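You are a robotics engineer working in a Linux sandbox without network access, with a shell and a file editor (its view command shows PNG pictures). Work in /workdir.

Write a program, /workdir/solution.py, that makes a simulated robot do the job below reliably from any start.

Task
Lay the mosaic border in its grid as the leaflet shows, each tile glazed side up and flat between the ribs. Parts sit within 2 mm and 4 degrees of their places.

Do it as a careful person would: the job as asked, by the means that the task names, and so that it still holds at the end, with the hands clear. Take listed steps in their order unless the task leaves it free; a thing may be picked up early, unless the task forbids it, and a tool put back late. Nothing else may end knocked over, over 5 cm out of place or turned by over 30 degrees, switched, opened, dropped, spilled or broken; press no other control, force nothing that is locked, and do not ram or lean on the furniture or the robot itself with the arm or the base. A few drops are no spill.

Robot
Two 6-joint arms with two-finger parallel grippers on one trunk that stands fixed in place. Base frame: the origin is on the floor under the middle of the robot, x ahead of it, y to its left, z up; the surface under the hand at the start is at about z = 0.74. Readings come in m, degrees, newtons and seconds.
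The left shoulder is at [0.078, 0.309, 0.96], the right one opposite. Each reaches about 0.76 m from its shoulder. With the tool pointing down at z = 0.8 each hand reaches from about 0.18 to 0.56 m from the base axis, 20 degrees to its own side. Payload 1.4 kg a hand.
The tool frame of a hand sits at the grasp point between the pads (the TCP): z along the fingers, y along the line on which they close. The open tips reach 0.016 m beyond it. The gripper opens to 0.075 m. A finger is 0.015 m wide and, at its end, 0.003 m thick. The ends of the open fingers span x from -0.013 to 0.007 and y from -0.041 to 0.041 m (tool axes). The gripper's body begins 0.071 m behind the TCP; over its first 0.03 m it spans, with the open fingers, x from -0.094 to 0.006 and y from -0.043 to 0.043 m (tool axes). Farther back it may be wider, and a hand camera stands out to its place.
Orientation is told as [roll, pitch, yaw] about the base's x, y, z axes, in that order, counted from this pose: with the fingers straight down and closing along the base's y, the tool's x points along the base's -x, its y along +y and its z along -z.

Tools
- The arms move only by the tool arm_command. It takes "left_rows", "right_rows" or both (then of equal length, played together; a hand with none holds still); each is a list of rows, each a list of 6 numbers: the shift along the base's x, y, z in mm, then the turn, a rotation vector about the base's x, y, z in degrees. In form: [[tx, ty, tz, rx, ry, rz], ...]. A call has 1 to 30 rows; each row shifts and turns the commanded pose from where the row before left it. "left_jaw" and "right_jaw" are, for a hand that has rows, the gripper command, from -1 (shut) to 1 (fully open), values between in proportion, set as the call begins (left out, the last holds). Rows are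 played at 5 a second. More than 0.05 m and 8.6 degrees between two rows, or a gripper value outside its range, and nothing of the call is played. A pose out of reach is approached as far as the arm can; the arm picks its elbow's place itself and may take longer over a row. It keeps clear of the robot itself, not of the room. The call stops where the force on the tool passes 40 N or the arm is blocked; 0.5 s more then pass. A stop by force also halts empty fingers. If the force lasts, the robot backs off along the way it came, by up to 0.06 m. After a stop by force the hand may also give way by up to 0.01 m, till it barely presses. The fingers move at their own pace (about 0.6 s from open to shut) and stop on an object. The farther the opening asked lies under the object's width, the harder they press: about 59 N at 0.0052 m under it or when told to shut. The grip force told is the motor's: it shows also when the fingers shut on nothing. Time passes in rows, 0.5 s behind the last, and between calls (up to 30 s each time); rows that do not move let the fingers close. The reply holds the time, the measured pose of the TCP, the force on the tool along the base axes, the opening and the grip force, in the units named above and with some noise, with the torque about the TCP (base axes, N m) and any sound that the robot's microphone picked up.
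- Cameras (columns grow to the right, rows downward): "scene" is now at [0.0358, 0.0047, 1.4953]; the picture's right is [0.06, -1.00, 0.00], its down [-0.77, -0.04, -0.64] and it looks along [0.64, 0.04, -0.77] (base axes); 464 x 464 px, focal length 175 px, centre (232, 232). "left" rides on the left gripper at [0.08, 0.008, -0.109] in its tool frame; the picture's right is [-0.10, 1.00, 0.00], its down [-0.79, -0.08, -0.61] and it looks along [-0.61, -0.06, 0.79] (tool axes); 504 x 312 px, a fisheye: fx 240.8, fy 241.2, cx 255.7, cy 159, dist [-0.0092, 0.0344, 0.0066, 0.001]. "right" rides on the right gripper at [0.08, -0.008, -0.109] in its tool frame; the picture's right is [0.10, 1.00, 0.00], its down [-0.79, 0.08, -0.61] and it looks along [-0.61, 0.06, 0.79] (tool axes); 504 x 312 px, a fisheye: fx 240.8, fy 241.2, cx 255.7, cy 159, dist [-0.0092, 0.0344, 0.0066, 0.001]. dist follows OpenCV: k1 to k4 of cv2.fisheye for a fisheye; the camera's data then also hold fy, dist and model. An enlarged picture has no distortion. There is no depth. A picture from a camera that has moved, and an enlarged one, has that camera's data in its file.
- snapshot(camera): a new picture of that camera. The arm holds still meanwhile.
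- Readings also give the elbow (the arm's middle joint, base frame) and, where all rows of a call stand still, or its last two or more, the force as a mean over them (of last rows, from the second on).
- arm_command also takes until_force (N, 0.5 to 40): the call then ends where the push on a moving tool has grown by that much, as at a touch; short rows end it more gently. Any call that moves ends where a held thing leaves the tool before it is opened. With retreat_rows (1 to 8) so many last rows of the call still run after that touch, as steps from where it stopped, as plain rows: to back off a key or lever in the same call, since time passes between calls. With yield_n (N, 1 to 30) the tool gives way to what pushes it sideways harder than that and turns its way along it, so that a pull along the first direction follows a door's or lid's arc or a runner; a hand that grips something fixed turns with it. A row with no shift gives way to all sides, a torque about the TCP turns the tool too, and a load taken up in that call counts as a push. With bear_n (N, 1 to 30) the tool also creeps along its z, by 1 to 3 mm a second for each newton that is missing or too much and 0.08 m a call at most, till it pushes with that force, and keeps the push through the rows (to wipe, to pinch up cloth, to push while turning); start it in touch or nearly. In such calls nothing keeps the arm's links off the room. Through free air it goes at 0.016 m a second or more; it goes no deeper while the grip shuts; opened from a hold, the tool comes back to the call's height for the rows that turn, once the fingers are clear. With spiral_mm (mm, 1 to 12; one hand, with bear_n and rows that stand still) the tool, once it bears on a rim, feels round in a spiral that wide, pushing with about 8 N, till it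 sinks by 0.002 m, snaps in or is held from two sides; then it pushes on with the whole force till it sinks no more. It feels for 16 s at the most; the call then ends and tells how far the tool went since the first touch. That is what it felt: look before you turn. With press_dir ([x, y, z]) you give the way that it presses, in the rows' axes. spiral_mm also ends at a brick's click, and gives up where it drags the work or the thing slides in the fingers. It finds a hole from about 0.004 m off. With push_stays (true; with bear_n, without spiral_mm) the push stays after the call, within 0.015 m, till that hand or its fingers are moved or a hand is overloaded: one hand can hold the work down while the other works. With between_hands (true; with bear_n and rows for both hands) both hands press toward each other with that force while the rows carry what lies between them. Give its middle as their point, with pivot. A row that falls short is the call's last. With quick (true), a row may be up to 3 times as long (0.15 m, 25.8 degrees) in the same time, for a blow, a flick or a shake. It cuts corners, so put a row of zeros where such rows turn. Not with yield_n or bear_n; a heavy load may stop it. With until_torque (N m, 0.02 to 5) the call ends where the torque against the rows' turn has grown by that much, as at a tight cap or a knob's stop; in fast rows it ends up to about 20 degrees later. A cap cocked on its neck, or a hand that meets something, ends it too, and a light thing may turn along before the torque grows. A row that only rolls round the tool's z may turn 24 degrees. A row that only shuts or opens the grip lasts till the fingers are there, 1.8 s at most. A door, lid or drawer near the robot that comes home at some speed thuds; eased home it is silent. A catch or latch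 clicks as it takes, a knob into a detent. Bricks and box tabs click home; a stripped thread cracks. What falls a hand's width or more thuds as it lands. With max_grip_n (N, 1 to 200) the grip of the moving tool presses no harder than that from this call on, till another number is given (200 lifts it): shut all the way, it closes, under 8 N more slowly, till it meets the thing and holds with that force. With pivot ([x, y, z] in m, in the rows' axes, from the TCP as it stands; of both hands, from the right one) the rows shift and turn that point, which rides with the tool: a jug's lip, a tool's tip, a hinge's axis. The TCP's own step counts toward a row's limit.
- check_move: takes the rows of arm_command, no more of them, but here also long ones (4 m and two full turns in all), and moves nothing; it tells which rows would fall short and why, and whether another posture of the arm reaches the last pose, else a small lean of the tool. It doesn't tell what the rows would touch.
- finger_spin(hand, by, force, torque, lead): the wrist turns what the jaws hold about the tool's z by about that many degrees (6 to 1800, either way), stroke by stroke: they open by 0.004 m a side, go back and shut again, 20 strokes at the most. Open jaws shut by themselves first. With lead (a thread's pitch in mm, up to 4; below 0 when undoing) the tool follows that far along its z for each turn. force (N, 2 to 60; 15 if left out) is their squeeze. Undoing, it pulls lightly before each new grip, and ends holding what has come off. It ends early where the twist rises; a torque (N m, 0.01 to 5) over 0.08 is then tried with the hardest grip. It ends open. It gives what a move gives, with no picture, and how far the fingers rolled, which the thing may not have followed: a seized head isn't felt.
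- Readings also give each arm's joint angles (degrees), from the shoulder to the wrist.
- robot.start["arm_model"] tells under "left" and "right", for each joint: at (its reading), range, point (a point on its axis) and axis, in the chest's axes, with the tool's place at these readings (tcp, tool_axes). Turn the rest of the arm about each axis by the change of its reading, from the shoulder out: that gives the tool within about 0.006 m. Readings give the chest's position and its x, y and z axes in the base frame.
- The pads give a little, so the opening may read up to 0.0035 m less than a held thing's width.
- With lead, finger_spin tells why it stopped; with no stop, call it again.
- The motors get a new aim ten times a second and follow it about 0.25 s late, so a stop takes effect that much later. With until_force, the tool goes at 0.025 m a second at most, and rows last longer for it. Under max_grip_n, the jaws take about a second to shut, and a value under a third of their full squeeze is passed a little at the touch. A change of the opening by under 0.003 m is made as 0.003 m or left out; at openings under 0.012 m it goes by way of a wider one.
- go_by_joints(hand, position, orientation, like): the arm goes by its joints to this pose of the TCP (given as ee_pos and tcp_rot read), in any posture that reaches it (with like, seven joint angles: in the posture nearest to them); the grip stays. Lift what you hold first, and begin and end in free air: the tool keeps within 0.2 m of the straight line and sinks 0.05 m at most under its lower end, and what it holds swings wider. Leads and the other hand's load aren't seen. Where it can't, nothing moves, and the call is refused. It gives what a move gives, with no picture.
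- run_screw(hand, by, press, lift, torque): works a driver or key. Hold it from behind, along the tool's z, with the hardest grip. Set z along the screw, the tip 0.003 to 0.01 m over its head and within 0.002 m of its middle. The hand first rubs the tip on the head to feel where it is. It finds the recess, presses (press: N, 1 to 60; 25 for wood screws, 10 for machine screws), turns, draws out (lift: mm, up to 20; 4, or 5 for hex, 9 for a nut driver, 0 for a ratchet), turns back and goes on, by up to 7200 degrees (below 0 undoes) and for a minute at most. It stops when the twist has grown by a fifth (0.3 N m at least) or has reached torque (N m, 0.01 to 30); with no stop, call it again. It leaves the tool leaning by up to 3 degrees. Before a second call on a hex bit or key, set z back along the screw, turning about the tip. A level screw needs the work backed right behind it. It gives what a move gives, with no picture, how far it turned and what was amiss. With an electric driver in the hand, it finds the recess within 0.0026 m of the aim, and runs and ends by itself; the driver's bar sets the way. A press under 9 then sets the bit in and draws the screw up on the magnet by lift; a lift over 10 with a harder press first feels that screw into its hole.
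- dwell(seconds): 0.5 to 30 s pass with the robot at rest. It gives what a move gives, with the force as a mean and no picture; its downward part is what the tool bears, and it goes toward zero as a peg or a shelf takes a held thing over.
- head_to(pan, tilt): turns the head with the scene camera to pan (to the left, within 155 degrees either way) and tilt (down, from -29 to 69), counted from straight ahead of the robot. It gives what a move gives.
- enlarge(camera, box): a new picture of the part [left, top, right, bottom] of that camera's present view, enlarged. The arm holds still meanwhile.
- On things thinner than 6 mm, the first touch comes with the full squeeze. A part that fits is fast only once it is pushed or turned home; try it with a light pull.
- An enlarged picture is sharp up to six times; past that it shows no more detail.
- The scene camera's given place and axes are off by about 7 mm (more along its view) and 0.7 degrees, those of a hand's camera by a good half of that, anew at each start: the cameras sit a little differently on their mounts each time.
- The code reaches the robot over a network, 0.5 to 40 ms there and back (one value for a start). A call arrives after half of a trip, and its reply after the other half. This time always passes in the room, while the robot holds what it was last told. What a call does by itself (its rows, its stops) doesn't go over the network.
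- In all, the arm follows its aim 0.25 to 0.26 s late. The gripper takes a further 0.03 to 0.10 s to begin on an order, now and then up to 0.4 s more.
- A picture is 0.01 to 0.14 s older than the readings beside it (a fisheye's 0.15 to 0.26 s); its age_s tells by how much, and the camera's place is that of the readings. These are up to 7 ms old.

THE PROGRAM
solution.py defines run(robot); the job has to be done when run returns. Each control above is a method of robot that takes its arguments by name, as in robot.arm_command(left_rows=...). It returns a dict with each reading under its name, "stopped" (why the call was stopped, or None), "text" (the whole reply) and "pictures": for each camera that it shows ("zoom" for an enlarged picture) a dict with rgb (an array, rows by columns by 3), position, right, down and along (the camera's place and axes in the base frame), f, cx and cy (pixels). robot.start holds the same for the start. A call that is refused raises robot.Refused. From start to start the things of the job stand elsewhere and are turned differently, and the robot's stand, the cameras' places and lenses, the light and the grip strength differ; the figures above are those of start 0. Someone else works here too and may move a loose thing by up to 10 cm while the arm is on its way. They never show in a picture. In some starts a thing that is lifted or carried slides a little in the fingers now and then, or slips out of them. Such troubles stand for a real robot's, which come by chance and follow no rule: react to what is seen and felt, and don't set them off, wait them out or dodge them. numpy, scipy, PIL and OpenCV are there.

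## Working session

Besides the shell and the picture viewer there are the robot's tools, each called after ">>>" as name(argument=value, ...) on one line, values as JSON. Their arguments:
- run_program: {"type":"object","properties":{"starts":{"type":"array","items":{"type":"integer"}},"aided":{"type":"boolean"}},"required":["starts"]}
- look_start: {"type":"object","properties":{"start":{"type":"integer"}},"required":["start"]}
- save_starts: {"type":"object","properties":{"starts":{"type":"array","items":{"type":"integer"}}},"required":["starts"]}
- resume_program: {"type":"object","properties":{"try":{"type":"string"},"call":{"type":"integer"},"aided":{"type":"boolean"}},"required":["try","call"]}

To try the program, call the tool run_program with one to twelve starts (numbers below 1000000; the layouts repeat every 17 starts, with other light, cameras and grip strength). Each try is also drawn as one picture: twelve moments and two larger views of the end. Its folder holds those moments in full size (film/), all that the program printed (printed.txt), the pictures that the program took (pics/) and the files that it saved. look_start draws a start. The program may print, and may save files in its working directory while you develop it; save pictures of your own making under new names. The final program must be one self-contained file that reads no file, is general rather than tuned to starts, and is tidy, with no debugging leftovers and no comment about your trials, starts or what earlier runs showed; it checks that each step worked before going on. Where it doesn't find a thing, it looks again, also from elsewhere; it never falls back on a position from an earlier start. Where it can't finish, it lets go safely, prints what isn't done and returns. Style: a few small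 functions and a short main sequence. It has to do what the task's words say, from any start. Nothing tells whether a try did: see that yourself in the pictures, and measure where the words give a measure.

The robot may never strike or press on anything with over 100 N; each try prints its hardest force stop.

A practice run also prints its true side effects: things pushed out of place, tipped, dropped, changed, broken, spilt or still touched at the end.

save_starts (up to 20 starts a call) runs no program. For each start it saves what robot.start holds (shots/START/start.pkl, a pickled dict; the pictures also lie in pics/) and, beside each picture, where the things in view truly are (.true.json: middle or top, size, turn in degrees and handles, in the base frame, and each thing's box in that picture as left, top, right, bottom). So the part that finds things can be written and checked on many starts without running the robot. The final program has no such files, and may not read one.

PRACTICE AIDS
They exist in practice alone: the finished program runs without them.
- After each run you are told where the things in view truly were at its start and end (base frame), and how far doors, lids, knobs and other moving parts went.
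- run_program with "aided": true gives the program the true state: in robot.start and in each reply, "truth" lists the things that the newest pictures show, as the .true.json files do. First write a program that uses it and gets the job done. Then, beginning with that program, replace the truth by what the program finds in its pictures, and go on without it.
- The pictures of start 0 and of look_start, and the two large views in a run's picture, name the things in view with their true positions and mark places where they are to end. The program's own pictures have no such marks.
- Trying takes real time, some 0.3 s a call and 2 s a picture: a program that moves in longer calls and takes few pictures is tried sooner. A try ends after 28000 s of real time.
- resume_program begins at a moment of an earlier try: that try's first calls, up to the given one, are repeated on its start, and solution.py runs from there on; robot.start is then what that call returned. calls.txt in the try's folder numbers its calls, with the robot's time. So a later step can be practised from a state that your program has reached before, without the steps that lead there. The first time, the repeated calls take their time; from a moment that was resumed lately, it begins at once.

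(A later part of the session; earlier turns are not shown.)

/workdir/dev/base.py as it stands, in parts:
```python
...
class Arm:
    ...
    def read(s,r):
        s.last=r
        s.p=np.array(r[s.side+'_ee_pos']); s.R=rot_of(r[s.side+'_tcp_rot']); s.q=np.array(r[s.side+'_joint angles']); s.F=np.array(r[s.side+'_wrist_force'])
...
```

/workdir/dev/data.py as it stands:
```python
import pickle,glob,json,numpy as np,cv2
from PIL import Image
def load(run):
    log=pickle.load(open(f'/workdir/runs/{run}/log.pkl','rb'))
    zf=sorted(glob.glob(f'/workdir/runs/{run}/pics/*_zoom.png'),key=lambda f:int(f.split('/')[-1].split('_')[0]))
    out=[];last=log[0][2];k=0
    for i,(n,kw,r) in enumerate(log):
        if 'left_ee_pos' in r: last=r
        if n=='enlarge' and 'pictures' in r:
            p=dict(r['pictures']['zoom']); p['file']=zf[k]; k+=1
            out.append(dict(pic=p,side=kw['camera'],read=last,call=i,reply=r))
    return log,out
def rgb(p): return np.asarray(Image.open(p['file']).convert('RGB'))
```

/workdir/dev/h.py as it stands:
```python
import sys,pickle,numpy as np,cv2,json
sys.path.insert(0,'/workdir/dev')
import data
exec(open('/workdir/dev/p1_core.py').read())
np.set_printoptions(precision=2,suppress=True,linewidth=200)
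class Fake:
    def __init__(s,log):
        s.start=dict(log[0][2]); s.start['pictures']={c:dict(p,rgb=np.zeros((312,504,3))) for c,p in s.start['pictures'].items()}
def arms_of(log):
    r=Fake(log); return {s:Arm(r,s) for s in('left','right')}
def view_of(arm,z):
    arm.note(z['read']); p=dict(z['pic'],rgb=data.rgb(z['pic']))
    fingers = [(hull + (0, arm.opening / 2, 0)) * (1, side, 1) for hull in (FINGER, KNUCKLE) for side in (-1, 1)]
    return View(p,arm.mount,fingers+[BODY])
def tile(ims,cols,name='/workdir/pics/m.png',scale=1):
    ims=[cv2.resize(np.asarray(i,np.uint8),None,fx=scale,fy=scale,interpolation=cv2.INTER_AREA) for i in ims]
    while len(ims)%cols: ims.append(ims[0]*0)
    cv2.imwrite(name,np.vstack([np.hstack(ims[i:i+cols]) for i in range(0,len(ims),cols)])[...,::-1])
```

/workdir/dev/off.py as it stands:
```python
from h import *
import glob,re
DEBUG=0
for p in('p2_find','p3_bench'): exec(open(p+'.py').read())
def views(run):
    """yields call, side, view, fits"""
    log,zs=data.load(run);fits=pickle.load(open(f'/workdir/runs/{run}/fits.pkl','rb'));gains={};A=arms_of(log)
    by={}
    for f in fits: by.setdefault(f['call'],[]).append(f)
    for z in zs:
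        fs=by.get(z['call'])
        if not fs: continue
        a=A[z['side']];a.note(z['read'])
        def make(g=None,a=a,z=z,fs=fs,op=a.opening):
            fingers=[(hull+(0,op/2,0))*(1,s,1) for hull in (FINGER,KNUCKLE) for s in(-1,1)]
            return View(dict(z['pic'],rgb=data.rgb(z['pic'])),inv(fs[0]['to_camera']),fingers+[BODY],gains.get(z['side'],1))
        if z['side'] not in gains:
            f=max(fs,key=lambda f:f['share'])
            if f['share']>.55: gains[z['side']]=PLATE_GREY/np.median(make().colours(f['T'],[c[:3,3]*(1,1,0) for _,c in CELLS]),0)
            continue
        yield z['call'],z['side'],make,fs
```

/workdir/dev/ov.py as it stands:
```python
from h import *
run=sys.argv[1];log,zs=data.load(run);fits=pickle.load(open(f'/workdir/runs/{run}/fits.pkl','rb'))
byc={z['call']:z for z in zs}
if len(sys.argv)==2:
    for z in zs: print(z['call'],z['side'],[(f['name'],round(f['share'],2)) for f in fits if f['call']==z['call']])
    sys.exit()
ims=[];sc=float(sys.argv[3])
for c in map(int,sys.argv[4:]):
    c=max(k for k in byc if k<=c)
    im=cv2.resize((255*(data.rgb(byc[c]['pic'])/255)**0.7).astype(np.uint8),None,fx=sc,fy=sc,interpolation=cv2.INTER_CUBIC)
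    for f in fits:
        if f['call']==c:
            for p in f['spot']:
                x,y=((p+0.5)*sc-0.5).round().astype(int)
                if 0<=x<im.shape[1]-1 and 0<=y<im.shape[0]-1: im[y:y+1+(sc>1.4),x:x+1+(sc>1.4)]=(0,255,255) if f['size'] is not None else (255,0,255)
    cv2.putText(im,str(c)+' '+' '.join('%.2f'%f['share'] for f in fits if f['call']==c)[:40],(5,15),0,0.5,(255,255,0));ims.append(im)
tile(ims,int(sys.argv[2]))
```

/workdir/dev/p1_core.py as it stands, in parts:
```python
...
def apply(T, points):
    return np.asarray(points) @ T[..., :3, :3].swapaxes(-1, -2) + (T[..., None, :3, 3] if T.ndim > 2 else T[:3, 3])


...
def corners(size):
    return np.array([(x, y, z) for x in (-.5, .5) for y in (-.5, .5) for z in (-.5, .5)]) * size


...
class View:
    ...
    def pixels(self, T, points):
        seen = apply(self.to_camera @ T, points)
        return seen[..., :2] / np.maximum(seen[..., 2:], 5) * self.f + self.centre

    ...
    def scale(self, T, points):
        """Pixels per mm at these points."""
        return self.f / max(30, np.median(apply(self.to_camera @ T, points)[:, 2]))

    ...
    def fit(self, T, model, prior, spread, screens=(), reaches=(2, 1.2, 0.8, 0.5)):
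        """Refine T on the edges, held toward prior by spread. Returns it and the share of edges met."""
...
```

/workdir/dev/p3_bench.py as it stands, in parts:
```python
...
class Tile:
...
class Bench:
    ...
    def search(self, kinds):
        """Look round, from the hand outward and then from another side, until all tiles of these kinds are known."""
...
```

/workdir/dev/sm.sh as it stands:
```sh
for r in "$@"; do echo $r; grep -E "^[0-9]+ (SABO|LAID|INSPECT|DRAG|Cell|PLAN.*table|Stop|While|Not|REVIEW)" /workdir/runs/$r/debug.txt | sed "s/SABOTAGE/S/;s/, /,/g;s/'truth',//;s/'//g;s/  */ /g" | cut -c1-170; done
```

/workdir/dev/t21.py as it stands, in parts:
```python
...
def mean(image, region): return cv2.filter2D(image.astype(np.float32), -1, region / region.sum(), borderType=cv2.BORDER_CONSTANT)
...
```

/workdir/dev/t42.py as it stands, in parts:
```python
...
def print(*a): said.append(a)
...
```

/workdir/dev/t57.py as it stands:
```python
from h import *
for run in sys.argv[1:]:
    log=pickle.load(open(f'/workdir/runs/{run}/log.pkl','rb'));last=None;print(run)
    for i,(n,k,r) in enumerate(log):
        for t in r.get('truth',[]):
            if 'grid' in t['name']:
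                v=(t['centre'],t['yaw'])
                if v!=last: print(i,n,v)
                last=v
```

>>> run_program(starts=[302,303,306,307,308,309,310,311], aided=true)

```text
start 302: the program ran to its end; ended at 935 s after 573 calls; force stops 0; side effects: none; picture: runs/029_start302/film.png
truly, at the start (base frame, m): mosaic grid middle [0.46, 0.03, 0.756], turned -90.0 degrees; square mosaic tile middle [0.495, -0.208, 0.754], turned -104.0 degrees; narrow mosaic tile middle [0.421, 0.334, 0.754], turned -92.0 degrees; square mosaic tile middle [0.589, -0.274, 0.754], turned -91.0 degrees; narrow mosaic tile middle [0.505, 0.252, 0.754], turned -86.0 degrees; square mosaic tile middle [0.587, -0.07, 0.754], turned -87.0 degrees; narrow mosaic tile middle [0.421, -0.274, 0.754], turned -87.0 degrees; square mosaic tile middle [0.505, -0.274, 0.754], turned -91.0 degrees; narrow mosaic tile middle [0.589, 0.252, 0.754], turned -90.0 degrees; square mosaic tile middle [0.505, 0.334, 0.754], turned -89.0 degrees; square mosaic tile middle [0.587, 0.13, 0.754], turned -94.0 degrees; narrow mosaic tile middle [0.421, -0.192, 0.754], turned -90.0 degrees; square mosaic tile middle [0.421, 0.252, 0.754], turned -92.0 degrees; narrow mosaic tile middle [0.587, 0.03, 0.754], turned -87.0 degrees; square mosaic tile middle [0.589, 0.334, 0.754], turned -93.0 degrees; square mosaic tile middle [0.589, -0.192, 0.754], turned -89.0 degrees
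truly, at the end (base frame, m): mosaic grid middle [0.46, 0.03, 0.756], turned -90.0 degrees; square mosaic tile middle [0.437, 0.03, 0.764], turned -90.0 degrees; narrow mosaic tile middle [0.489, 0.119, 0.764], turned -89.0 degrees; square mosaic tile middle [0.438, 0.157, 0.764], turned -90.0 degrees; narrow mosaic tile middle [0.488, 0.043, 0.764], turned -90.0 degrees; square mosaic tile middle [0.489, 0.004, 0.764], turned -90.0 degrees; narrow mosaic tile middle [0.489, -0.034, 0.764], turned -90.0 degrees; square mosaic tile middle [0.488, -0.072, 0.764], turned -90.0 degrees; narrow mosaic tile middle [0.489, -0.11, 0.764], turned -90.0 degrees; square mosaic tile middle [0.489, 0.081, 0.764], turned -90.0 degrees; square mosaic tile middle [0.438, 0.107, 0.764], turned -90.0 degrees; narrow mosaic tile middle [0.438, 0.068, 0.764], turned -90.0 degrees; square mosaic tile middle [0.488, 0.158, 0.764], turned -90.0 degrees; narrow mosaic tile middle [0.438, -0.008, 0.764], turned -90.0 degrees; square mosaic tile middle [0.438, -0.047, 0.764], turned -90.0 degrees; square mosaic tile middle [0.438, -0.097, 0.764], turned -90.0 degrees
LEAFLET True
TILES 15 Counter()
The border is laid.

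start 303: the program ran to its end; ended at 974 s after 591 calls; force stops 0; side effects: none; picture: runs/029_start303/film.png
truly, at the start (base frame, m): mosaic grid middle [0.46, 0.08, 0.756], turned -90.0 degrees; square mosaic tile middle [0.515, -0.151, 0.754], turned 151.0 degrees; narrow mosaic tile middle [0.415, 0.402, 0.754], turned 81.0 degrees; square mosaic tile middle [0.601, -0.206, 0.754], turned 93.0 degrees; narrow mosaic tile middle [0.513, 0.32, 0.754], turned -144.0 degrees; square mosaic tile middle [0.588, -0.004, 0.754], turned -100.0 degrees; narrow mosaic tile middle [0.421, -0.224, 0.754], turned -87.0 degrees; square mosaic tile middle [0.505, -0.224, 0.754], turned -91.0 degrees; narrow mosaic tile middle [0.589, 0.302, 0.754], turned -90.0 degrees; square mosaic tile middle [0.505, 0.384, 0.754], turned -89.0 degrees; square mosaic tile middle [0.587, 0.18, 0.754], turned -94.0 degrees; narrow mosaic tile middle [0.421, -0.142, 0.754], turned -90.0 degrees; square mosaic tile middle [0.421, 0.302, 0.754], turned -92.0 degrees; narrow mosaic tile middle [0.587, 0.08, 0.754], turned -87.0 degrees; square mosaic tile middle [0.6, 0.397, 0.754], turned 62.0 degrees; square mosaic tile middle [0.589, -0.142, 0.754], turned -89.0 degrees
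truly, at the end (base frame, m): mosaic grid middle [0.46, 0.08, 0.756], turned -90.0 degrees; square mosaic tile middle [0.438, 0.08, 0.764], turned 180.0 degrees; narrow mosaic tile middle [0.489, 0.169, 0.764], turned 90.0 degrees; square mosaic tile middle [0.437, 0.207, 0.764], turned 90.0 degrees; narrow mosaic tile middle [0.488, 0.093, 0.764], turned -90.0 degrees; square mosaic tile middle [0.438, 0.004, 0.764], turned -180.0 degrees; narrow mosaic tile middle [0.489, 0.016, 0.764], turned -90.0 degrees; square mosaic tile middle [0.489, -0.022, 0.764], turned -90.0 degrees; narrow mosaic tile middle [0.489, -0.06, 0.764], turned -90.0 degrees; square mosaic tile middle [0.489, 0.131, 0.764], turned -90.0 degrees; square mosaic tile middle [0.438, 0.156, 0.764], turned -90.0 degrees; narrow mosaic tile middle [0.438, 0.118, 0.764], turned -90.0 degrees; square mosaic tile middle [0.488, 0.207, 0.764], turned -90.0 degrees; narrow mosaic tile middle [0.438, 0.041, 0.764], turned -90.0 degrees; square mosaic tile middle [0.489, 0.055, 0.764], turned 90.0 degrees; square mosaic tile middle [0.438, -0.047, 0.764], turned -90.0 degrees
LEAFLET True
TILES 15 Counter()
The border is laid.

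start 306: the program ran to its end; ended at 897 s after 548 calls; force stops 0; side effects: none; picture: runs/029_start306/film.png
truly, at the start (base frame, m): mosaic grid middle [0.46, -0.02, 0.756], turned -90.0 degrees; square mosaic tile middle [0.505, -0.242, 0.754], turned -89.0 degrees; narrow mosaic tile middle [0.421, 0.284, 0.754], turned -92.0 degrees; square mosaic tile middle [0.598, -0.317, 0.754], turned -50.0 degrees; narrow mosaic tile middle [0.505, 0.202, 0.754], turned -86.0 degrees; square mosaic tile middle [0.587, -0.12, 0.754], turned -87.0 degrees; narrow mosaic tile middle [0.421, -0.324, 0.754], turned -87.0 degrees; square mosaic tile middle [0.505, -0.324, 0.754], turned -91.0 degrees; narrow mosaic tile middle [0.589, 0.202, 0.754], turned -90.0 degrees; square mosaic tile middle [0.505, 0.284, 0.754], turned -89.0 degrees; square mosaic tile middle [0.569, 0.089, 0.754], turned 17.0 degrees; narrow mosaic tile middle [0.437, -0.24, 0.754], turned -75.0 degrees; square mosaic tile middle [0.421, 0.202, 0.754], turned -92.0 degrees; narrow mosaic tile middle [0.587, -0.02, 0.754], turned -87.0 degrees; square mosaic tile middle [0.589, 0.284, 0.754], turned -93.0 degrees; square mosaic tile middle [0.589, -0.242, 0.754], turned -89.0 degrees
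truly, at the end (base frame, m): mosaic grid middle [0.46, -0.02, 0.756], turned -90.0 degrees; square mosaic tile middle [0.437, -0.02, 0.764], turned -90.0 degrees; narrow mosaic tile middle [0.488, 0.069, 0.764], turned -90.0 degrees; square mosaic tile middle [0.438, 0.108, 0.764], turned -90.0 degrees; narrow mosaic tile middle [0.489, -0.007, 0.764], turned -90.0 degrees; square mosaic tile middle [0.489, -0.046, 0.764], turned -89.0 degrees; narrow mosaic tile middle [0.489, -0.084, 0.764], turned -90.0 degrees; square mosaic tile middle [0.488, -0.122, 0.764], turned -90.0 degrees; narrow mosaic tile middle [0.488, -0.16, 0.764], turned -90.0 degrees; square mosaic tile middle [0.489, 0.031, 0.764], turned -90.0 degrees; square mosaic tile middle [0.438, 0.056, 0.764], turned 0.0 degrees; narrow mosaic tile middle [0.438, 0.018, 0.764], turned -90.0 degrees; square mosaic tile middle [0.489, 0.108, 0.764], turned -90.0 degrees; narrow mosaic tile middle [0.438, -0.058, 0.764], turned -90.0 degrees; square mosaic tile middle [0.438, -0.096, 0.764], turned -90.0 degrees; square mosaic tile middle [0.437, -0.147, 0.764], turned -90.0 degrees
LEAFLET True
TILES 15 Counter()
The border is laid.

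start 307: the program ran to its end; ended at 1019 s after 647 calls; force stops 0; side effects: none; picture: runs/029_start307/film.png
truly, at the start (base frame, m): mosaic grid middle [0.46, -0.02, 0.756], turned -90.0 degrees; square mosaic tile middle [0.505, -0.242, 0.754], turned -89.0 degrees; narrow mosaic tile middle [0.439, 0.266, 0.754], turned -165.0 degrees; square mosaic tile middle [0.589, -0.324, 0.754], turned -91.0 degrees; narrow mosaic tile middle [0.505, 0.202, 0.754], turned -86.0 degrees; square mosaic tile middle [0.587, -0.12, 0.754], turned -87.0 degrees; narrow mosaic tile middle [0.421, -0.324, 0.754], turned -87.0 degrees; square mosaic tile middle [0.505, -0.324, 0.754], turned -91.0 degrees; narrow mosaic tile middle [0.589, 0.202, 0.754], turned -90.0 degrees; square mosaic tile middle [0.507, 0.27, 0.754], turned -39.0 degrees; square mosaic tile middle [0.587, 0.08, 0.754], turned -94.0 degrees; narrow mosaic tile middle [0.421, -0.242, 0.754], turned -90.0 degrees; square mosaic tile middle [0.435, 0.186, 0.754], turned 173.0 degrees; narrow mosaic tile middle [0.587, -0.02, 0.754], turned -87.0 degrees; square mosaic tile middle [0.589, 0.284, 0.754], turned -93.0 degrees; square mosaic tile middle [0.582, -0.254, 0.754], turned 70.0 degrees
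truly, at the end (base frame, m): mosaic grid middle [0.46, -0.02, 0.756], turned -90.0 degrees; square mosaic tile middle [0.438, -0.02, 0.764], turned -90.0 degrees; narrow mosaic tile middle [0.489, 0.069, 0.764], turned -90.0 degrees; square mosaic tile middle [0.438, 0.107, 0.764], turned -90.0 degrees; narrow mosaic tile middle [0.489, -0.007, 0.764], turned -90.0 degrees; square mosaic tile middle [0.489, -0.045, 0.764], turned -90.0 degrees; narrow mosaic tile middle [0.489, -0.083, 0.764], turned -90.0 degrees; square mosaic tile middle [0.489, -0.122, 0.764], turned -90.0 degrees; narrow mosaic tile middle [0.488, -0.16, 0.764], turned -90.0 degrees; square mosaic tile middle [0.489, 0.031, 0.764], turned 0.0 degrees; square mosaic tile middle [0.438, 0.056, 0.764], turned -90.0 degrees; narrow mosaic tile middle [0.438, 0.019, 0.764], turned -90.0 degrees; square mosaic tile middle [0.489, 0.107, 0.764], turned -180.0 degrees; narrow mosaic tile middle [0.438, -0.058, 0.764], turned -90.0 degrees; square mosaic tile middle [0.438, -0.097, 0.764], turned -90.0 degrees; square mosaic tile middle [0.438, -0.147, 0.764], turned 90.0 degrees
LEAFLET True
TILES 14 Counter({('square', 'black'): 1})
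The border is laid.

start 308: the program ran to its end; ended at 967 s after 596 calls; force stops 0; side effects: none; picture: runs/029_start308/film.png
truly, at the start (base frame, m): mosaic grid middle [0.46, -0.02, 0.756], turned -90.0 degrees; square mosaic tile middle [0.505, -0.242, 0.754], turned -89.0 degrees; narrow mosaic tile middle [0.421, 0.284, 0.754], turned -92.0 degrees; square mosaic tile middle [0.589, -0.324, 0.754], turned -91.0 degrees; narrow mosaic tile middle [0.505, 0.202, 0.754], turned -86.0 degrees; square mosaic tile middle [0.587, -0.12, 0.754], turned -87.0 degrees; narrow mosaic tile middle [0.421, -0.324, 0.754], turned -87.0 degrees; square mosaic tile middle [0.524, -0.314, 0.754], turned 172.0 degrees; narrow mosaic tile middle [0.589, 0.202, 0.754], turned -90.0 degrees; square mosaic tile middle [0.505, 0.284, 0.754], turned -89.0 degrees; square mosaic tile middle [0.587, 0.08, 0.754], turned -94.0 degrees; narrow mosaic tile middle [0.404, -0.232, 0.754], turned 57.0 degrees; square mosaic tile middle [0.421, 0.202, 0.754], turned -92.0 degrees; narrow mosaic tile middle [0.577, -0.04, 0.754], turned 13.0 degrees; square mosaic tile middle [0.589, 0.284, 0.754], turned -93.0 degrees; square mosaic tile middle [0.589, -0.242, 0.754], turned -89.0 degrees
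truly, at the end (base frame, m): mosaic grid middle [0.46, -0.02, 0.756], turned -90.0 degrees; square mosaic tile middle [0.437, -0.02, 0.764], turned -90.0 degrees; narrow mosaic tile middle [0.488, 0.07, 0.764], turned -90.0 degrees; square mosaic tile middle [0.438, 0.108, 0.764], turned -90.0 degrees; narrow mosaic tile middle [0.488, -0.008, 0.764], turned -90.0 degrees; square mosaic tile middle [0.489, -0.046, 0.764], turned -90.0 degrees; narrow mosaic tile middle [0.489, -0.084, 0.764], turned -90.0 degrees; square mosaic tile middle [0.489, -0.122, 0.764], turned -180.0 degrees; narrow mosaic tile middle [0.489, -0.16, 0.764], turned -90.0 degrees; square mosaic tile middle [0.489, 0.031, 0.764], turned -90.0 degrees; square mosaic tile middle [0.437, 0.057, 0.764], turned -90.0 degrees; narrow mosaic tile middle [0.438, 0.018, 0.764], turned 90.0 degrees; square mosaic tile middle [0.489, 0.107, 0.764], turned -90.0 degrees; narrow mosaic tile middle [0.438, -0.058, 0.764], turned -90.0 degrees; square mosaic tile middle [0.438, -0.097, 0.764], turned -90.0 degrees; square mosaic tile middle [0.438, -0.147, 0.764], turned -90.0 degrees
LEAFLET True
TILES 15 Counter()
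The border is laid.

start 309: the program ran to its end; ended at 951 s after 586 calls; force stops 0; side effects: none; picture: runs/029_start309/film.png
truly, at the start (base frame, m): mosaic grid middle [0.46, 0.08, 0.756], turned -90.0 degrees; square mosaic tile middle [0.505, -0.142, 0.754], turned -89.0 degrees; narrow mosaic tile middle [0.445, 0.389, 0.754], turned -69.0 degrees; square mosaic tile middle [0.589, -0.224, 0.754], turned -91.0 degrees; narrow mosaic tile middle [0.505, 0.302, 0.754], turned -86.0 degrees; square mosaic tile middle [0.587, -0.02, 0.754], turned -87.0 degrees; narrow mosaic tile middle [0.421, -0.224, 0.754], turned -87.0 degrees; square mosaic tile middle [0.505, -0.224, 0.754], turned -91.0 degrees; narrow mosaic tile middle [0.589, 0.302, 0.754], turned -90.0 degrees; square mosaic tile middle [0.518, 0.373, 0.754], turned 105.0 degrees; square mosaic tile middle [0.587, 0.18, 0.754], turned -94.0 degrees; narrow mosaic tile middle [0.421, -0.142, 0.754], turned -90.0 degrees; square mosaic tile middle [0.421, 0.302, 0.754], turned -92.0 degrees; narrow mosaic tile middle [0.587, 0.08, 0.754], turned -87.0 degrees; square mosaic tile middle [0.589, 0.384, 0.754], turned -93.0 degrees; square mosaic tile middle [0.589, -0.142, 0.754], turned -89.0 degrees
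truly, at the end (base frame, m): mosaic grid middle [0.46, 0.08, 0.756], turned -90.0 degrees; square mosaic tile middle [0.438, 0.08, 0.764], turned -90.0 degrees; narrow mosaic tile middle [0.489, 0.169, 0.764], turned -90.0 degrees; square mosaic tile middle [0.438, 0.208, 0.764], turned -90.0 degrees; narrow mosaic tile middle [0.489, 0.093, 0.764], turned -90.0 degrees; square mosaic tile middle [0.438, 0.003, 0.764], turned -90.0 degrees; narrow mosaic tile middle [0.489, 0.016, 0.764], turned -90.0 degrees; square mosaic tile middle [0.489, -0.022, 0.764], turned -90.0 degrees; narrow mosaic tile middle [0.488, -0.06, 0.764], turned -90.0 degrees; square mosaic tile middle [0.489, 0.131, 0.764], turned 0.0 degrees; square mosaic tile middle [0.438, 0.157, 0.764], turned -90.0 degrees; narrow mosaic tile middle [0.438, 0.118, 0.764], turned -90.0 degrees; square mosaic tile middle [0.489, 0.207, 0.764], turned -90.0 degrees; narrow mosaic tile middle [0.438, 0.042, 0.764], turned -90.0 degrees; square mosaic tile middle [0.489, 0.054, 0.764], turned -90.0 degrees; square mosaic tile middle [0.438, -0.047, 0.764], turned -90.0 degrees
LEAFLET True
TILES 15 Counter()
The border is laid.

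start 310: the program ran to its end; ended at 1131 s after 689 calls; force stops 0; side effects: none; picture: runs/029_start310/film.png
truly, at the start (base frame, m): mosaic grid middle [0.464, 0.124, 0.756], turned -92.0 degrees; square mosaic tile middle [0.501, -0.099, 0.754], turned -91.0 degrees; narrow mosaic tile middle [0.435, 0.429, 0.754], turned -94.0 degrees; square mosaic tile middle [0.582, -0.184, 0.754], turned -92.0 degrees; narrow mosaic tile middle [0.516, 0.345, 0.754], turned -88.0 degrees; square mosaic tile middle [0.587, 0.02, 0.754], turned -89.0 degrees; narrow mosaic tile middle [0.414, -0.178, 0.754], turned -89.0 degrees; square mosaic tile middle [0.498, -0.181, 0.754], turned -93.0 degrees; narrow mosaic tile middle [0.61, 0.351, 0.754], turned 121.0 degrees; square mosaic tile middle [0.519, 0.427, 0.754], turned -91.0 degrees; square mosaic tile middle [0.594, 0.22, 0.754], turned -95.0 degrees; narrow mosaic tile middle [0.43, -0.094, 0.754], turned -44.0 degrees; square mosaic tile middle [0.432, 0.347, 0.754], turned -94.0 degrees; narrow mosaic tile middle [0.591, 0.12, 0.754], turned -89.0 degrees; square mosaic tile middle [0.603, 0.424, 0.754], turned -95.0 degrees; square mosaic tile middle [0.585, -0.102, 0.754], turned -90.0 degrees
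truly, at the end (base frame, m): mosaic grid middle [0.464, 0.124, 0.756], turned -92.0 degrees; square mosaic tile middle [0.441, 0.125, 0.764], turned -92.0 degrees; narrow mosaic tile middle [0.495, 0.212, 0.764], turned -93.0 degrees; square mosaic tile middle [0.446, 0.253, 0.764], turned -92.0 degrees; narrow mosaic tile middle [0.493, 0.136, 0.764], turned -92.0 degrees; square mosaic tile middle [0.491, 0.098, 0.764], turned -92.0 degrees; narrow mosaic tile middle [0.49, 0.06, 0.764], turned -92.0 degrees; square mosaic tile middle [0.489, 0.021, 0.764], turned -92.0 degrees; narrow mosaic tile middle [0.488, -0.017, 0.764], turned 88.0 degrees; square mosaic tile middle [0.495, 0.175, 0.764], turned -92.0 degrees; square mosaic tile middle [0.444, 0.202, 0.764], turned -92.0 degrees; narrow mosaic tile middle [0.443, 0.163, 0.764], turned 88.0 degrees; square mosaic tile middle [0.496, 0.251, 0.764], turned -92.0 degrees; narrow mosaic tile middle [0.44, 0.087, 0.764], turned -92.0 degrees; square mosaic tile middle [0.439, 0.049, 0.764], turned -91.0 degrees; square mosaic tile middle [0.437, -0.002, 0.764], turned -92.0 degrees
LEAFLET True
TILES 15 Counter()
The border is laid.

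start 311: the program ran to its end; ended at 981 s after 613 calls; force stops 0; side effects: none; picture: runs/029_start311/film.png
truly, at the start (base frame, m): mosaic grid middle [0.46, -0.02, 0.756], turned -90.0 degrees; square mosaic tile middle [0.505, -0.242, 0.754], turned -89.0 degrees; narrow mosaic tile middle [0.401, 0.267, 0.754], turned 30.0 degrees; square mosaic tile middle [0.589, -0.324, 0.754], turned -91.0 degrees; narrow mosaic tile middle [0.505, 0.202, 0.754], turned -86.0 degrees; square mosaic tile middle [0.587, -0.12, 0.754], turned -87.0 degrees; narrow mosaic tile middle [0.403, -0.342, 0.754], turned 0.0 degrees; square mosaic tile middle [0.505, -0.324, 0.754], turned -91.0 degrees; narrow mosaic tile middle [0.589, 0.202, 0.754], turned -90.0 degrees; square mosaic tile middle [0.505, 0.284, 0.754], turned -89.0 degrees; square mosaic tile middle [0.587, 0.08, 0.754], turned -94.0 degrees; narrow mosaic tile middle [0.421, -0.242, 0.754], turned -90.0 degrees; square mosaic tile middle [0.421, 0.202, 0.754], turned -92.0 degrees; narrow mosaic tile middle [0.569, -0.028, 0.754], turned 9.0 degrees; square mosaic tile middle [0.589, 0.284, 0.754], turned -93.0 degrees; square mosaic tile middle [0.589, -0.242, 0.754], turned -89.0 degrees
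truly, at the end (base frame, m): mosaic grid middle [0.46, -0.02, 0.756], turned -90.0 degrees; square mosaic tile middle [0.438, -0.02, 0.764], turned -90.0 degrees; narrow mosaic tile middle [0.489, 0.069, 0.764], turned 89.0 degrees; square mosaic tile middle [0.438, 0.108, 0.764], turned -90.0 degrees; narrow mosaic tile middle [0.489, -0.007, 0.764], turned -90.0 degrees; square mosaic tile middle [0.489, -0.046, 0.764], turned -90.0 degrees; narrow mosaic tile middle [0.489, -0.084, 0.764], turned -90.0 degrees; square mosaic tile middle [0.489, -0.122, 0.764], turned -90.0 degrees; narrow mosaic tile middle [0.489, -0.16, 0.764], turned -90.0 degrees; square mosaic tile middle [0.489, 0.031, 0.764], turned -90.0 degrees; square mosaic tile middle [0.438, 0.056, 0.764], turned -90.0 degrees; narrow mosaic tile middle [0.438, 0.018, 0.764], turned -90.0 degrees; square mosaic tile middle [0.489, 0.107, 0.764], turned -90.0 degrees; narrow mosaic tile middle [0.438, -0.059, 0.764], turned -90.0 degrees; square mosaic tile middle [0.437, -0.097, 0.764], turned -90.0 degrees; square mosaic tile middle [0.438, -0.148, 0.764], turned -90.0 degrees
LEAFLET True
TILES 15 Counter()
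The border is laid.
```

```bash
cd /workdir/dev && bash sm.sh $(cd ../runs; ls -d 029*) | grep -vE "LAID [0-9]+ \(0,0\) (0\.[89]|1\.)|PLAN" | cut -c1-170; python3 t59.py '/workdir/runs/02[89]_start*' | head -12; python3 t57.py $(cd ../runs; ls -d 028* 029*); cat > st.py <<'E'
import re,glob,sys,numpy as np
np.set_printoptions(precision=2,suppress=True,linewidth=200)
T=''.join(open(f).read() for f in glob.glob(sys.argv[1]+'/debug.txt'))
for nm,p in dict(tile=r'   tile \[.*\] (\S+)',held=r'   held \[.*\] (\S+)',slid=r'   held \[.*\] \S+ (\S+)',grid=r'   grid \[.*\] (\S+)',found=r'found grid \[.*\] (\S+)',flat=r'LAID \d+ \(0, 0\) (\S+)',width=r'height (\S+)').items():
    v=np.sort(np.array(re.findall(p,T),float));print(nm,len(v),v[:8],np.percentile(v,[5,50,95]),v[-8:])
v=np.array(re.findall(r'touch (\S+) (\S+)',T),float);v=v[v[:,0]>4.5];print('touch',np.percentile(v[:,1],[0,5,50,95,100]))
E
python3 st.py '/workdir/runs/029*'
```

```text
029_start302
029_start303
183 Cell 6: a tile is not where it was
191 INSPECT (narrow,yellow) [ 424.67 -204.12 752.04 -0.31 1.3 0.63] [0.96] 0.93 False ([0.439,-0.199,0.754],-89.0,0)
029_start306
029_start307
65 INSPECT (square,black) [ 501.96 -308.67 752.14 5.9 5.91 89.15] [0.91] 0.45 True ([0.505,-0.324,0.754],-91.0,0)
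124 Cell 2: the tile slid in the fingers
174 Cell 3: the tile slid in the fingers
296 Cell 7: stopped in row 7 (right hand): the held thing left the tool; the commanded pose is now the measured one
304 INSPECT (square,black) [ 448.27 -94.84 770.91 2.78 11.39 -176.32] [0.97] 0.67 True ([0.452,-0.113,0.771],-86.0,8)
029_start308
550 Cell 15: the tile slid in the fingers
029_start309
108 Cell 3: stopped in row 7 (left hand): the held thing left the tool; the commanded pose is now the measured one
116 INSPECT (square,green) [495.18 259.45 764.46 -33.6 1.98 -3.9 ] [0.8] 0.85 True ([0.497,0.245,0.766],89.0,33)
190 Cell 5: stopped in row 6 (left hand): the held thing left the tool; the commanded pose is now the measured one
198 INSPECT (square,red) [590.76 398.51 753.69 0.39 1.06 -5.73] [0.95] 0.94 False ([0.586,0.386,0.754],-93.0,0)
029_start310
228 Cell 6: a tile is not where it was
237 INSPECT (narrow,yellow) [329.34 22.57 742.31 1.9 11.02 0.18] [0.2,0.91] 1.0 True ([0.34,0.01,0.745],-90.0,0)
029_start311
91 Cell 2: the tile slid in the fingers
120 Cell 2: the tile slid in the fingers
all        210 rib 0 held [-0.29 -0.01 12.51] measured-corrected [-0.28 -0.01 12.52] sd [0.43 0.35 0.41] end [-0.31  0.  ]
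left       112 rib 0 held [-0.35  0.01 12.63] measured-corrected [-0.35  0.02 12.57] sd [0.45 0.36 0.36] end [-0.39  0.01]
right       98 rib 0 held [-0.21 -0.03 12.37] measured-corrected [-0.2  -0.03 12.46] sd [0.38 0.34 0.45] end [-0.21 -0.01]
lean5       86 rib 0 held [-0.26 -0.01 12.62] measured-corrected [-0.23 -0.01 12.56] sd [0.4  0.36 0.47] end [-0.33  0.01]
lean10      34 rib 0 held [-0.39  0.01 12.44] measured-corrected [-0.36 -0.   12.6 ] sd [0.44 0.36 0.37] end [-0.42  0.01]
lean15      25 rib 0 held [-0.21  0.14 12.44] measured-corrected [-0.37  0.12 12.56] sd [0.36 0.29 0.34] end [-0.3   0.06]
lean20      22 rib 0 held [-0.33 -0.04 12.5 ] measured-corrected [-0.25 -0.05 12.43] sd [0.38 0.29 0.29] end [-0.15 -0.09]
lean25      43 rib 0 held [-0.27 -0.09 12.4 ] measured-corrected [-0.28 -0.05 12.36] sd [0.51 0.37 0.34] end [-0.25 -0.02]
square     210 rib 0 held [-0.29 -0.01 12.51] measured-corrected [-0.28 -0.01 12.52] sd [0.43 0.35 0.41] end [-0.31  0.  ]
0L          72 rib 0 held [-0.26  0.05 12.65] measured-corrected [-0.29  0.06 12.55] sd [0.48 0.36 0.37] end [-0.38  0.09]
0R          54 rib 0 held [-0.26 -0.07 12.33] measured-corrected [-0.23 -0.08 12.41] sd [0.35 0.3  0.41] end [-0.18 -0.05]
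1L          40 rib 0 held [-0.52 -0.05 12.6 ] measured-corrected [-0.48 -0.07 12.61] sd [0.36 0.35 0.34] end [-0.39 -0.13]
028_start300
0 start ([0.46, 0.13, 0.756], -90.0)
028_start301
0 start ([0.46, -0.07, 0.756], -90.0)
028_start302
0 start ([0.46, 0.03, 0.756], -90.0)
028_start303
0 start ([0.46, 0.08, 0.756], -90.0)
028_start304
0 start ([0.46, -0.07, 0.756], -90.0)
028_start305
0 start ([0.462, 0.024, 0.756], -88.0)
029_start302
0 start ([0.46, 0.03, 0.756], -90.0)
029_start303
0 start ([0.46, 0.08, 0.756], -90.0)
029_start306
0 start ([0.46, -0.02, 0.756], -90.0)
029_start307
0 start ([0.46, -0.02, 0.756], -90.0)
029_start308
0 start ([0.46, -0.02, 0.756], -90.0)
029_start309
0 start ([0.46, 0.08, 0.756], -90.0)
029_start310
0 start ([0.464, 0.124, 0.756], -92.0)
029_start311
0 start ([0.46, -0.02, 0.756], -90.0)
tile 576 [0.26 0.33 0.54 0.55 0.59 0.6  0.62 0.63] [0.77 0.9  1.  ] [1. 1. 1. 1. 1. 1. 1. 1.]
held 535 [0.68 0.69 0.71 0.72 0.73 0.73 0.73 0.74] [0.78 0.85 0.92] [0.94 0.95 0.95 0.95 0.97 0.99 1.   1.  ]
slid 535 [0.06 0.08 0.09 0.1  0.1  0.11 0.11 0.11] [0.14 0.26 0.47] [0.72 0.72 0.83 0.92 1.   1.01 1.1  1.23]
grid 695 [0.69 0.77 0.77 0.77 0.77 0.77 0.78 0.78] [0.82 0.94 0.99] [1. 1. 1. 1. 1. 1. 1. 1.]
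found 16 [0.98 0.99 0.99 0.99 0.99 0.99 0.99 0.99] [0.99 0.99 1.  ] [1. 1. 1. 1. 1. 1. 1. 1.]
flat 120 [0.86 0.87 0.88 0.9  0.91 0.92 0.92 0.92] [0.92 0.96 1.  ] [1. 1. 1. 1. 1. 1. 1. 1.]
width 169 [-21.4 -21.4 -21.1 -20.6 -20.6 -20.5 -20.5 -20.5] [-20.38 -12.9  -10.34] [-10.2  -9.9  -9.5  -9.4  -8.9  -8.8   7.   11.1]
touch [ 3.8   5.25  8.1  13.05 17.1 ]
```

```bash
cd /workdir/runs && for f in 028*/debug.txt 029*/debug.txt; do grep -B12 -A0 "slid in" $f | grep -E "held|width|PLAN|Cell|tile" | sed "s/^/${f:9:3} /" | tail -n 40 | cut -c1-150; done | awk '{print}' | grep -E "held|Cell" 
```

```text
301 318    held [-0.4   0.07  1.17 -2.97  0.51 -0.3 ] 0.73 1.0
301 318 Cell 9: the tile slid in the fingers
303 396    held [-0.96  0.34 -1.55  0.14 -0.69  0.21] 0.71 1.77
303 396 Cell 9: the tile slid in the fingers
305 312    held [-1.42 -0.   -0.89  0.01 -1.45  0.1 ] 0.59 1.68
305 312 Cell 9: the tile slid in the fingers
307 120    held [ 0.57 -0.11  0.87 -0.01 -0.31 -0.14] 0.89 0.21
307 122    held [ 0.68 -0.16  0.86 -0.16 -0.82 -0.27] 0.87 0.16
307 124    held [ 0.71 -0.39  2.13 -0.49  3.16  0.72] 1.0 1.1
307 124 Cell 2: the tile slid in the fingers
307 174    held [ 0.22  0.98 -0.75  1.29 -0.19  0.31] 0.85 1.23
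307 174 Cell 3: the tile slid in the fingers
308 550    held [ 0.1  -0.42  1.16 -0.32 -3.01 -0.45] 0.88 1.0
308 550 Cell 15: the tile slid in the fingers
311 89    held [-0.34 -0.    0.27 -0.09 -0.02  0.28] 0.8 0.44
311 91    held [ 0.46 -0.53  1.89 -0.36  1.93  0.6 ] 0.83 1.01
311 91 Cell 2: the tile slid in the fingers
311 114    held [ 0.82 -0.23  1.2   0.13 -0.38 -0.29] 0.88 0.31
311 116    held [ 0.59 -0.25  0.87 -0.16 -0.64 -0.38] 0.85 0.22
311 118    held [ 0.78 -0.27  1.13 -0.07 -0.57 -0.34] 0.88 0.29
311 120    held [ 0.48 -0.6   1.73  0.04  2.46 -0.14] 0.79 0.92
311 120 Cell 2: the tile slid in the fingers
```

```bash
cd /workdir/dev && cat > t72.py <<'E'
from h import *
for run,calls in [('028_start301',(312,318)),('028_start303',(390,396)),('028_start305',(307,312)),('029_start307',(115,120,122,124,168,174)),('029_start308',(545,550)),('029_start311',(89,91,114,116,118,120))]:
    log=pickle.load(open(f'/workdir/runs/{run}/log.pkl','rb'))
    for c in range(min(calls)-3,max(calls)+1):
        n,k,r=log[c]
        if n!='enlarge': continue
        s=k['camera'];p=log[c-1][2];ee=np.multiply(p[s+'_ee_pos'],1000)
        if not 15<p[s+'_gripper_width']*1000<48 or p[s+'_grip_force']<10: continue
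        t=min([t for t in r['truth'] if 'tile' in t['name']],key=lambda t:np.linalg.norm(np.multiply(t['centre'],1000)-ee))
        print(run[-3:],c,np.multiply(t['centre'],1000)-ee,t['yaw'],t['tilt'],p[s+'_tcp_rot'])
E
python3 t72.py; python3 ov.py 029_start311 3 0.66 89 91 116 118 120 114
```

```text
301 314 [  2.1  -1.9 -12.5] 74.0 0 [-3.3, -26.3, -12.3]
301 318 [  3.2  -6.9 -17.6] 90.0 1 [-2.1, -26.9, 3.9]
303 392 [  4.4   1.1 -14.2] 91.0 0 [-1.3, -2.2, 0.6]
303 396 [  1.8   1.  -13.8] 90.0 3 [-2.8, -4.0, -0.3]
305 308 [  0.2  -5.6 -13.5] -89.0 0 [1.2, -2.5, -0.1]
305 312 [  0.8  -1.4 -14.8] -88.0 5 [-0.4, -2.1, 0.4]
307 116 [ 1.4 -3.2 -9. ] -165.0 0 [-2.7, -12.6, -74.5]
307 120 [  2.2  -2.8 -11.9] -90.0 0 [2.1, -12.4, -1.0]
307 122 [  1.2  -2.9 -12.2] -90.0 0 [2.1, -12.6, -1.0]
307 124 [  2.2  -2.8 -12.2] -90.0 0 [2.1, -12.8, -0.9]
307 142 [ -3.3  -5.6 -12.2] -90.0 0 [2.7, -13.4, -0.5]
307 146 [ -1.9  -2.6 -12.2] -90.0 0 [2.4, -12.6, -1.1]
307 148 [ -1.9  -2.3 -12. ] -90.0 1 [2.1, -13.1, -0.8]
307 150 [ -1.7  -2.4 -12.4] -90.0 1 [2.2, -13.1, -0.9]
307 152 [ -1.7  -2.7 -12.5] -90.0 1 [2.1, -13.2, -0.9]
307 154 [ -1.6  -2.6 -12.1] -90.0 1 [2.1, -13.2, -0.7]Traceback (most recent call last):
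  File "/workdir/dev/t72.py", line 7, in <module>
    s=k['camera'];p=log[c-1][2];ee=np.multiply(p[s+'_ee_pos'],1000)
                                               ~^^^^^^^^^^^^^
KeyError: 'left_ee_pos'
```

View /workdir/pics/m.png

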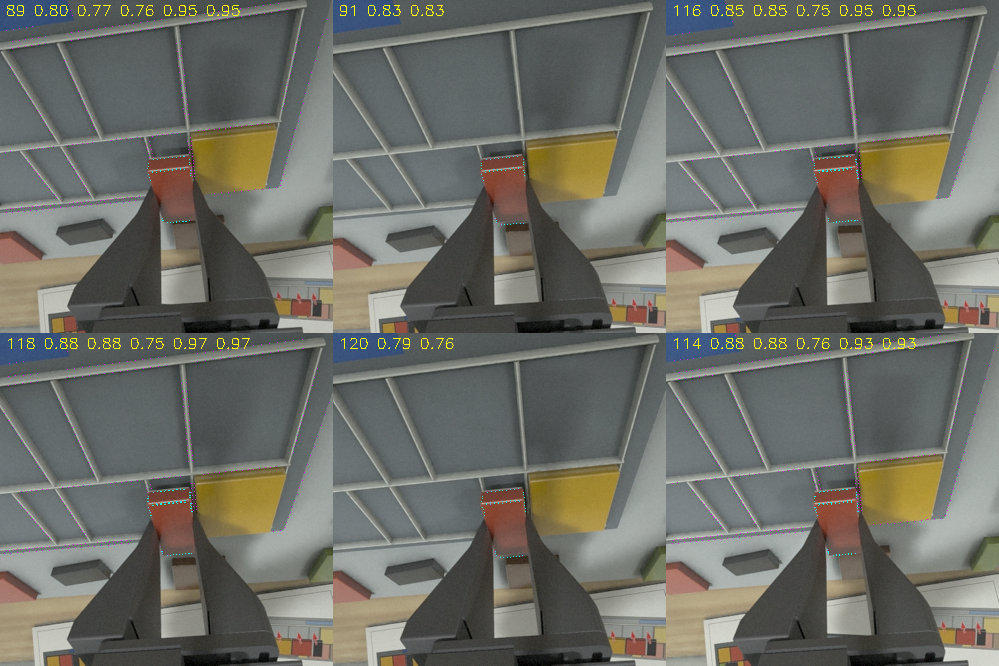

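```bash
cd /workdir/dev && cat > t73.py <<'E'
from off import *
import sys
out=[];HS=(2,2,.02,.05,.05,1)
for d in sorted(glob.glob(sys.argv[1])):
    run=d.split('/')[-1];txt=open(d+'/debug.txt').read();log=pickle.load(open(d+'/log.pkl','rb'))
    for call,side,make,fs in views(run):
        if not re.search(rf"^{call} +held ",txt,re.M): continue
        f=fs[0];t=Tile(('narrow' if f['size'][1]<30 else 'square',''),None);v=make();P=f['prior'];c=corners(t.size);sc=v.scale(P,[(0,0,0)])
        def slid(T,c=c): return abs(v.pixels(T,c)-v.pixels(P,c)).mean(0).max()/sc
        a=v.fit(P,t.edges,P,(2,)*6);b=v.fit(fs[1]['start'],t.edges,P,(2,)*6);free=max(a,b,key=lambda r:r[1])
        con=v.fit(P,t.edges,P,HS);con2=v.fit(free[0],t.edges,P,HS);tight=v.fit(P,t.edges,P,(.5,.5,.02,.05,.05,.5),reaches=(.8,.5))
        ee=np.multiply(log[call-1][2][side+'_ee_pos'],1000)
        q=min([q for q in log[call][2]['truth'] if 'tile' in q['name']],key=lambda q:np.linalg.norm(np.multiply(q['centre'],1000)-ee))
        out.append((int(run[:3]),int(run[-3:]),call,t.kind[0]=='narrow',q['tilt'],free[1],slid(free[0]),slid(free[0],c[apply(P,c)[:,0]<P[0,3]]),con[1],slid(con[0]),con2[1],slid(con2[0]),tight[1],slid(tight[0])))
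pickle.dump(out,open(sys.argv[2],'wb'))
E
(python3 t73.py '/workdir/runs/02[68]_start*' /tmp/v_a.pkl & python3 t73.py '/workdir/runs/029_start*' /tmp/v_c.pkl;  wait; python3 t73.py '/workdir/runs/027_start*' /tmp/v_b.pkl); python3 - <<'E'
import pickle,numpy as np
np.set_printoptions(precision=2,suppress=True,linewidth=200)
o=np.array(sum([pickle.load(open(f'/tmp/v_{k}.pkl','rb')) for k in 'abc'],[]),float);print(len(o))
print('run start call narrow tilt | free share, slid, near slid | con share, slid | con2 share slid | tight share slid')
print(np.percentile(o[:,4:],[1,50,95,99],axis=0))
k=(o[:,6]>.75)|(o[:,9]>.75)|(o[:,4]>1)|(o[:,7]>.75);print(o[k][np.argsort(o[k][:,9])])
E
```

```text
1879
run start call narrow tilt | free share, slid, near slid | con share, slid | con2 share slid | tight share slid
[[0.   0.73 0.09 0.1  0.7  0.05 0.7  0.05 0.69 0.02]
 [0.   0.85 0.26 0.33 0.87 0.22 0.87 0.22 0.88 0.15]
 [1.   0.94 0.46 0.56 0.96 0.46 0.95 0.51 0.97 0.27]
 [1.   1.   0.73 0.74 1.   0.57 1.   0.64 1.   0.34]]
[[ 29.   308.   232.     1.     0.     0.88   0.45   0.81   0.9    0.12   0.94   0.14   0.71   0.08]
 [ 29.   308.   236.     1.     0.     0.88   0.46   0.82   0.94   0.13   0.96   0.15   0.77   0.04]
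 [ 28.   303.   496.     1.     1.     0.74   0.72   0.93   0.75   0.16   0.76   0.79   0.75   0.14]
 [ 28.   304.   143.     1.     1.     1.     2.35   0.38   0.79   0.16   0.79   0.16   0.79   0.12]
 [ 27.   212.   684.     0.     1.     0.85   0.87   0.43   0.4    0.18   0.4    0.18   0.4    0.09]
 [ 29.   307.   124.     1.     0.     1.     1.11   0.22   0.93   0.18   0.94   0.17   0.93   0.15]
 [ 26.   202.   216.     1.     2.     0.79   0.25   0.4    0.75   0.2    0.75   0.2    0.79   0.16]
 [ 28.   303.   349.     1.     1.     0.85   0.44   0.77   0.92   0.2    0.92   0.21   0.73   0.16]
 [ 29.   306.   476.     1.     0.     0.76   0.58   0.84   0.79   0.21   0.76   0.63   0.78   0.05]
 [ 26.   202.   339.     0.     2.     0.8    0.43   0.34   0.88   0.23   0.86   0.29   0.87   0.23]
 [ 29.   311.   146.     1.     0.     0.74   0.83   0.61   0.77   0.23   0.77   0.48   0.76   0.19]
 [ 29.   308.   550.     0.     0.     0.88   1.01   0.33   0.85   0.23   0.84   0.21   0.86   0.19]
 [ 29.   311.   120.     1.     0.     0.79   0.93   0.67   0.75   0.23   0.75   0.55   0.76   0.2 ]
 [ 27.   209.   135.     1.     0.     0.81   0.75   1.1    0.92   0.24   0.79   0.78   0.96   0.2 ]
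 [ 29.   303.   402.     1.     1.     0.76   0.59   0.76   0.75   0.25   0.77   0.66   0.77   0.18]
 [ 28.   301.   318.     0.     1.     0.91   1.02   0.35   0.82   0.26   0.81   0.26   0.82   0.15]
 [ 29.   311.    91.     1.     1.     0.83   1.02   0.41   0.76   0.35   0.76   0.35   0.81   0.17]
 [ 27.   215.   337.     1.     1.     0.87   1.43   0.33   0.82   0.36   0.82   0.37   0.81   0.08]
 [ 27.   212.   162.     1.     1.     0.94   0.87   0.26   0.73   0.45   0.73   0.45   0.73   0.13]
 [ 27.   214.   406.     0.     0.     0.8    0.42   0.78   0.85   0.54   0.88   0.52   0.71   0.12]
 [ 27.   214.   404.     0.     0.     0.83   0.43   0.81   0.91   0.55   0.91   0.55   0.68   0.09]
 [ 27.   210.   524.     0.     1.     0.87   0.62   0.76   0.87   0.61   0.87   0.61   0.91   0.26]
 [ 27.   210.   526.     0.     0.     0.87   0.61   0.78   0.86   0.62   0.84   0.62   0.84   0.25]
 [ 27.   210.   528.     0.     1.     0.89   0.64   0.77   0.88   0.63   0.88   0.63   0.95   0.36]
 [ 29.   307.   174.     0.     1.     0.85   1.23   1.02   0.57   0.88   0.57   0.89   0.21   0.12]
 [ 27.   210.   475.     0.     1.     0.84   1.08   1.19   0.74   1.     0.74   1.     0.19   0.1 ]
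 [ 27.   207.   365.     0.     4.     0.85   1.07   1.61   0.82   1.15   0.84   1.16   0.56   0.72]
 [ 26.   206.   431.     0.     4.     0.78   2.33   2.7    0.48   1.59   0.73   2.11   0.42   0.34]
 [ 28.   305.   312.     0.     5.     0.85   1.7    2.36   0.73   1.63   0.68   1.7    0.14   0.06]
 [ 28.   303.   396.     0.     3.     0.85   1.77   2.1    0.79   1.74   0.79   1.75   0.19   0.03]
 [ 27.   212.   395.     1.     1.     0.82   3.01   2.38   0.64   1.93   0.64   2.1    0.3    0.25]]
```

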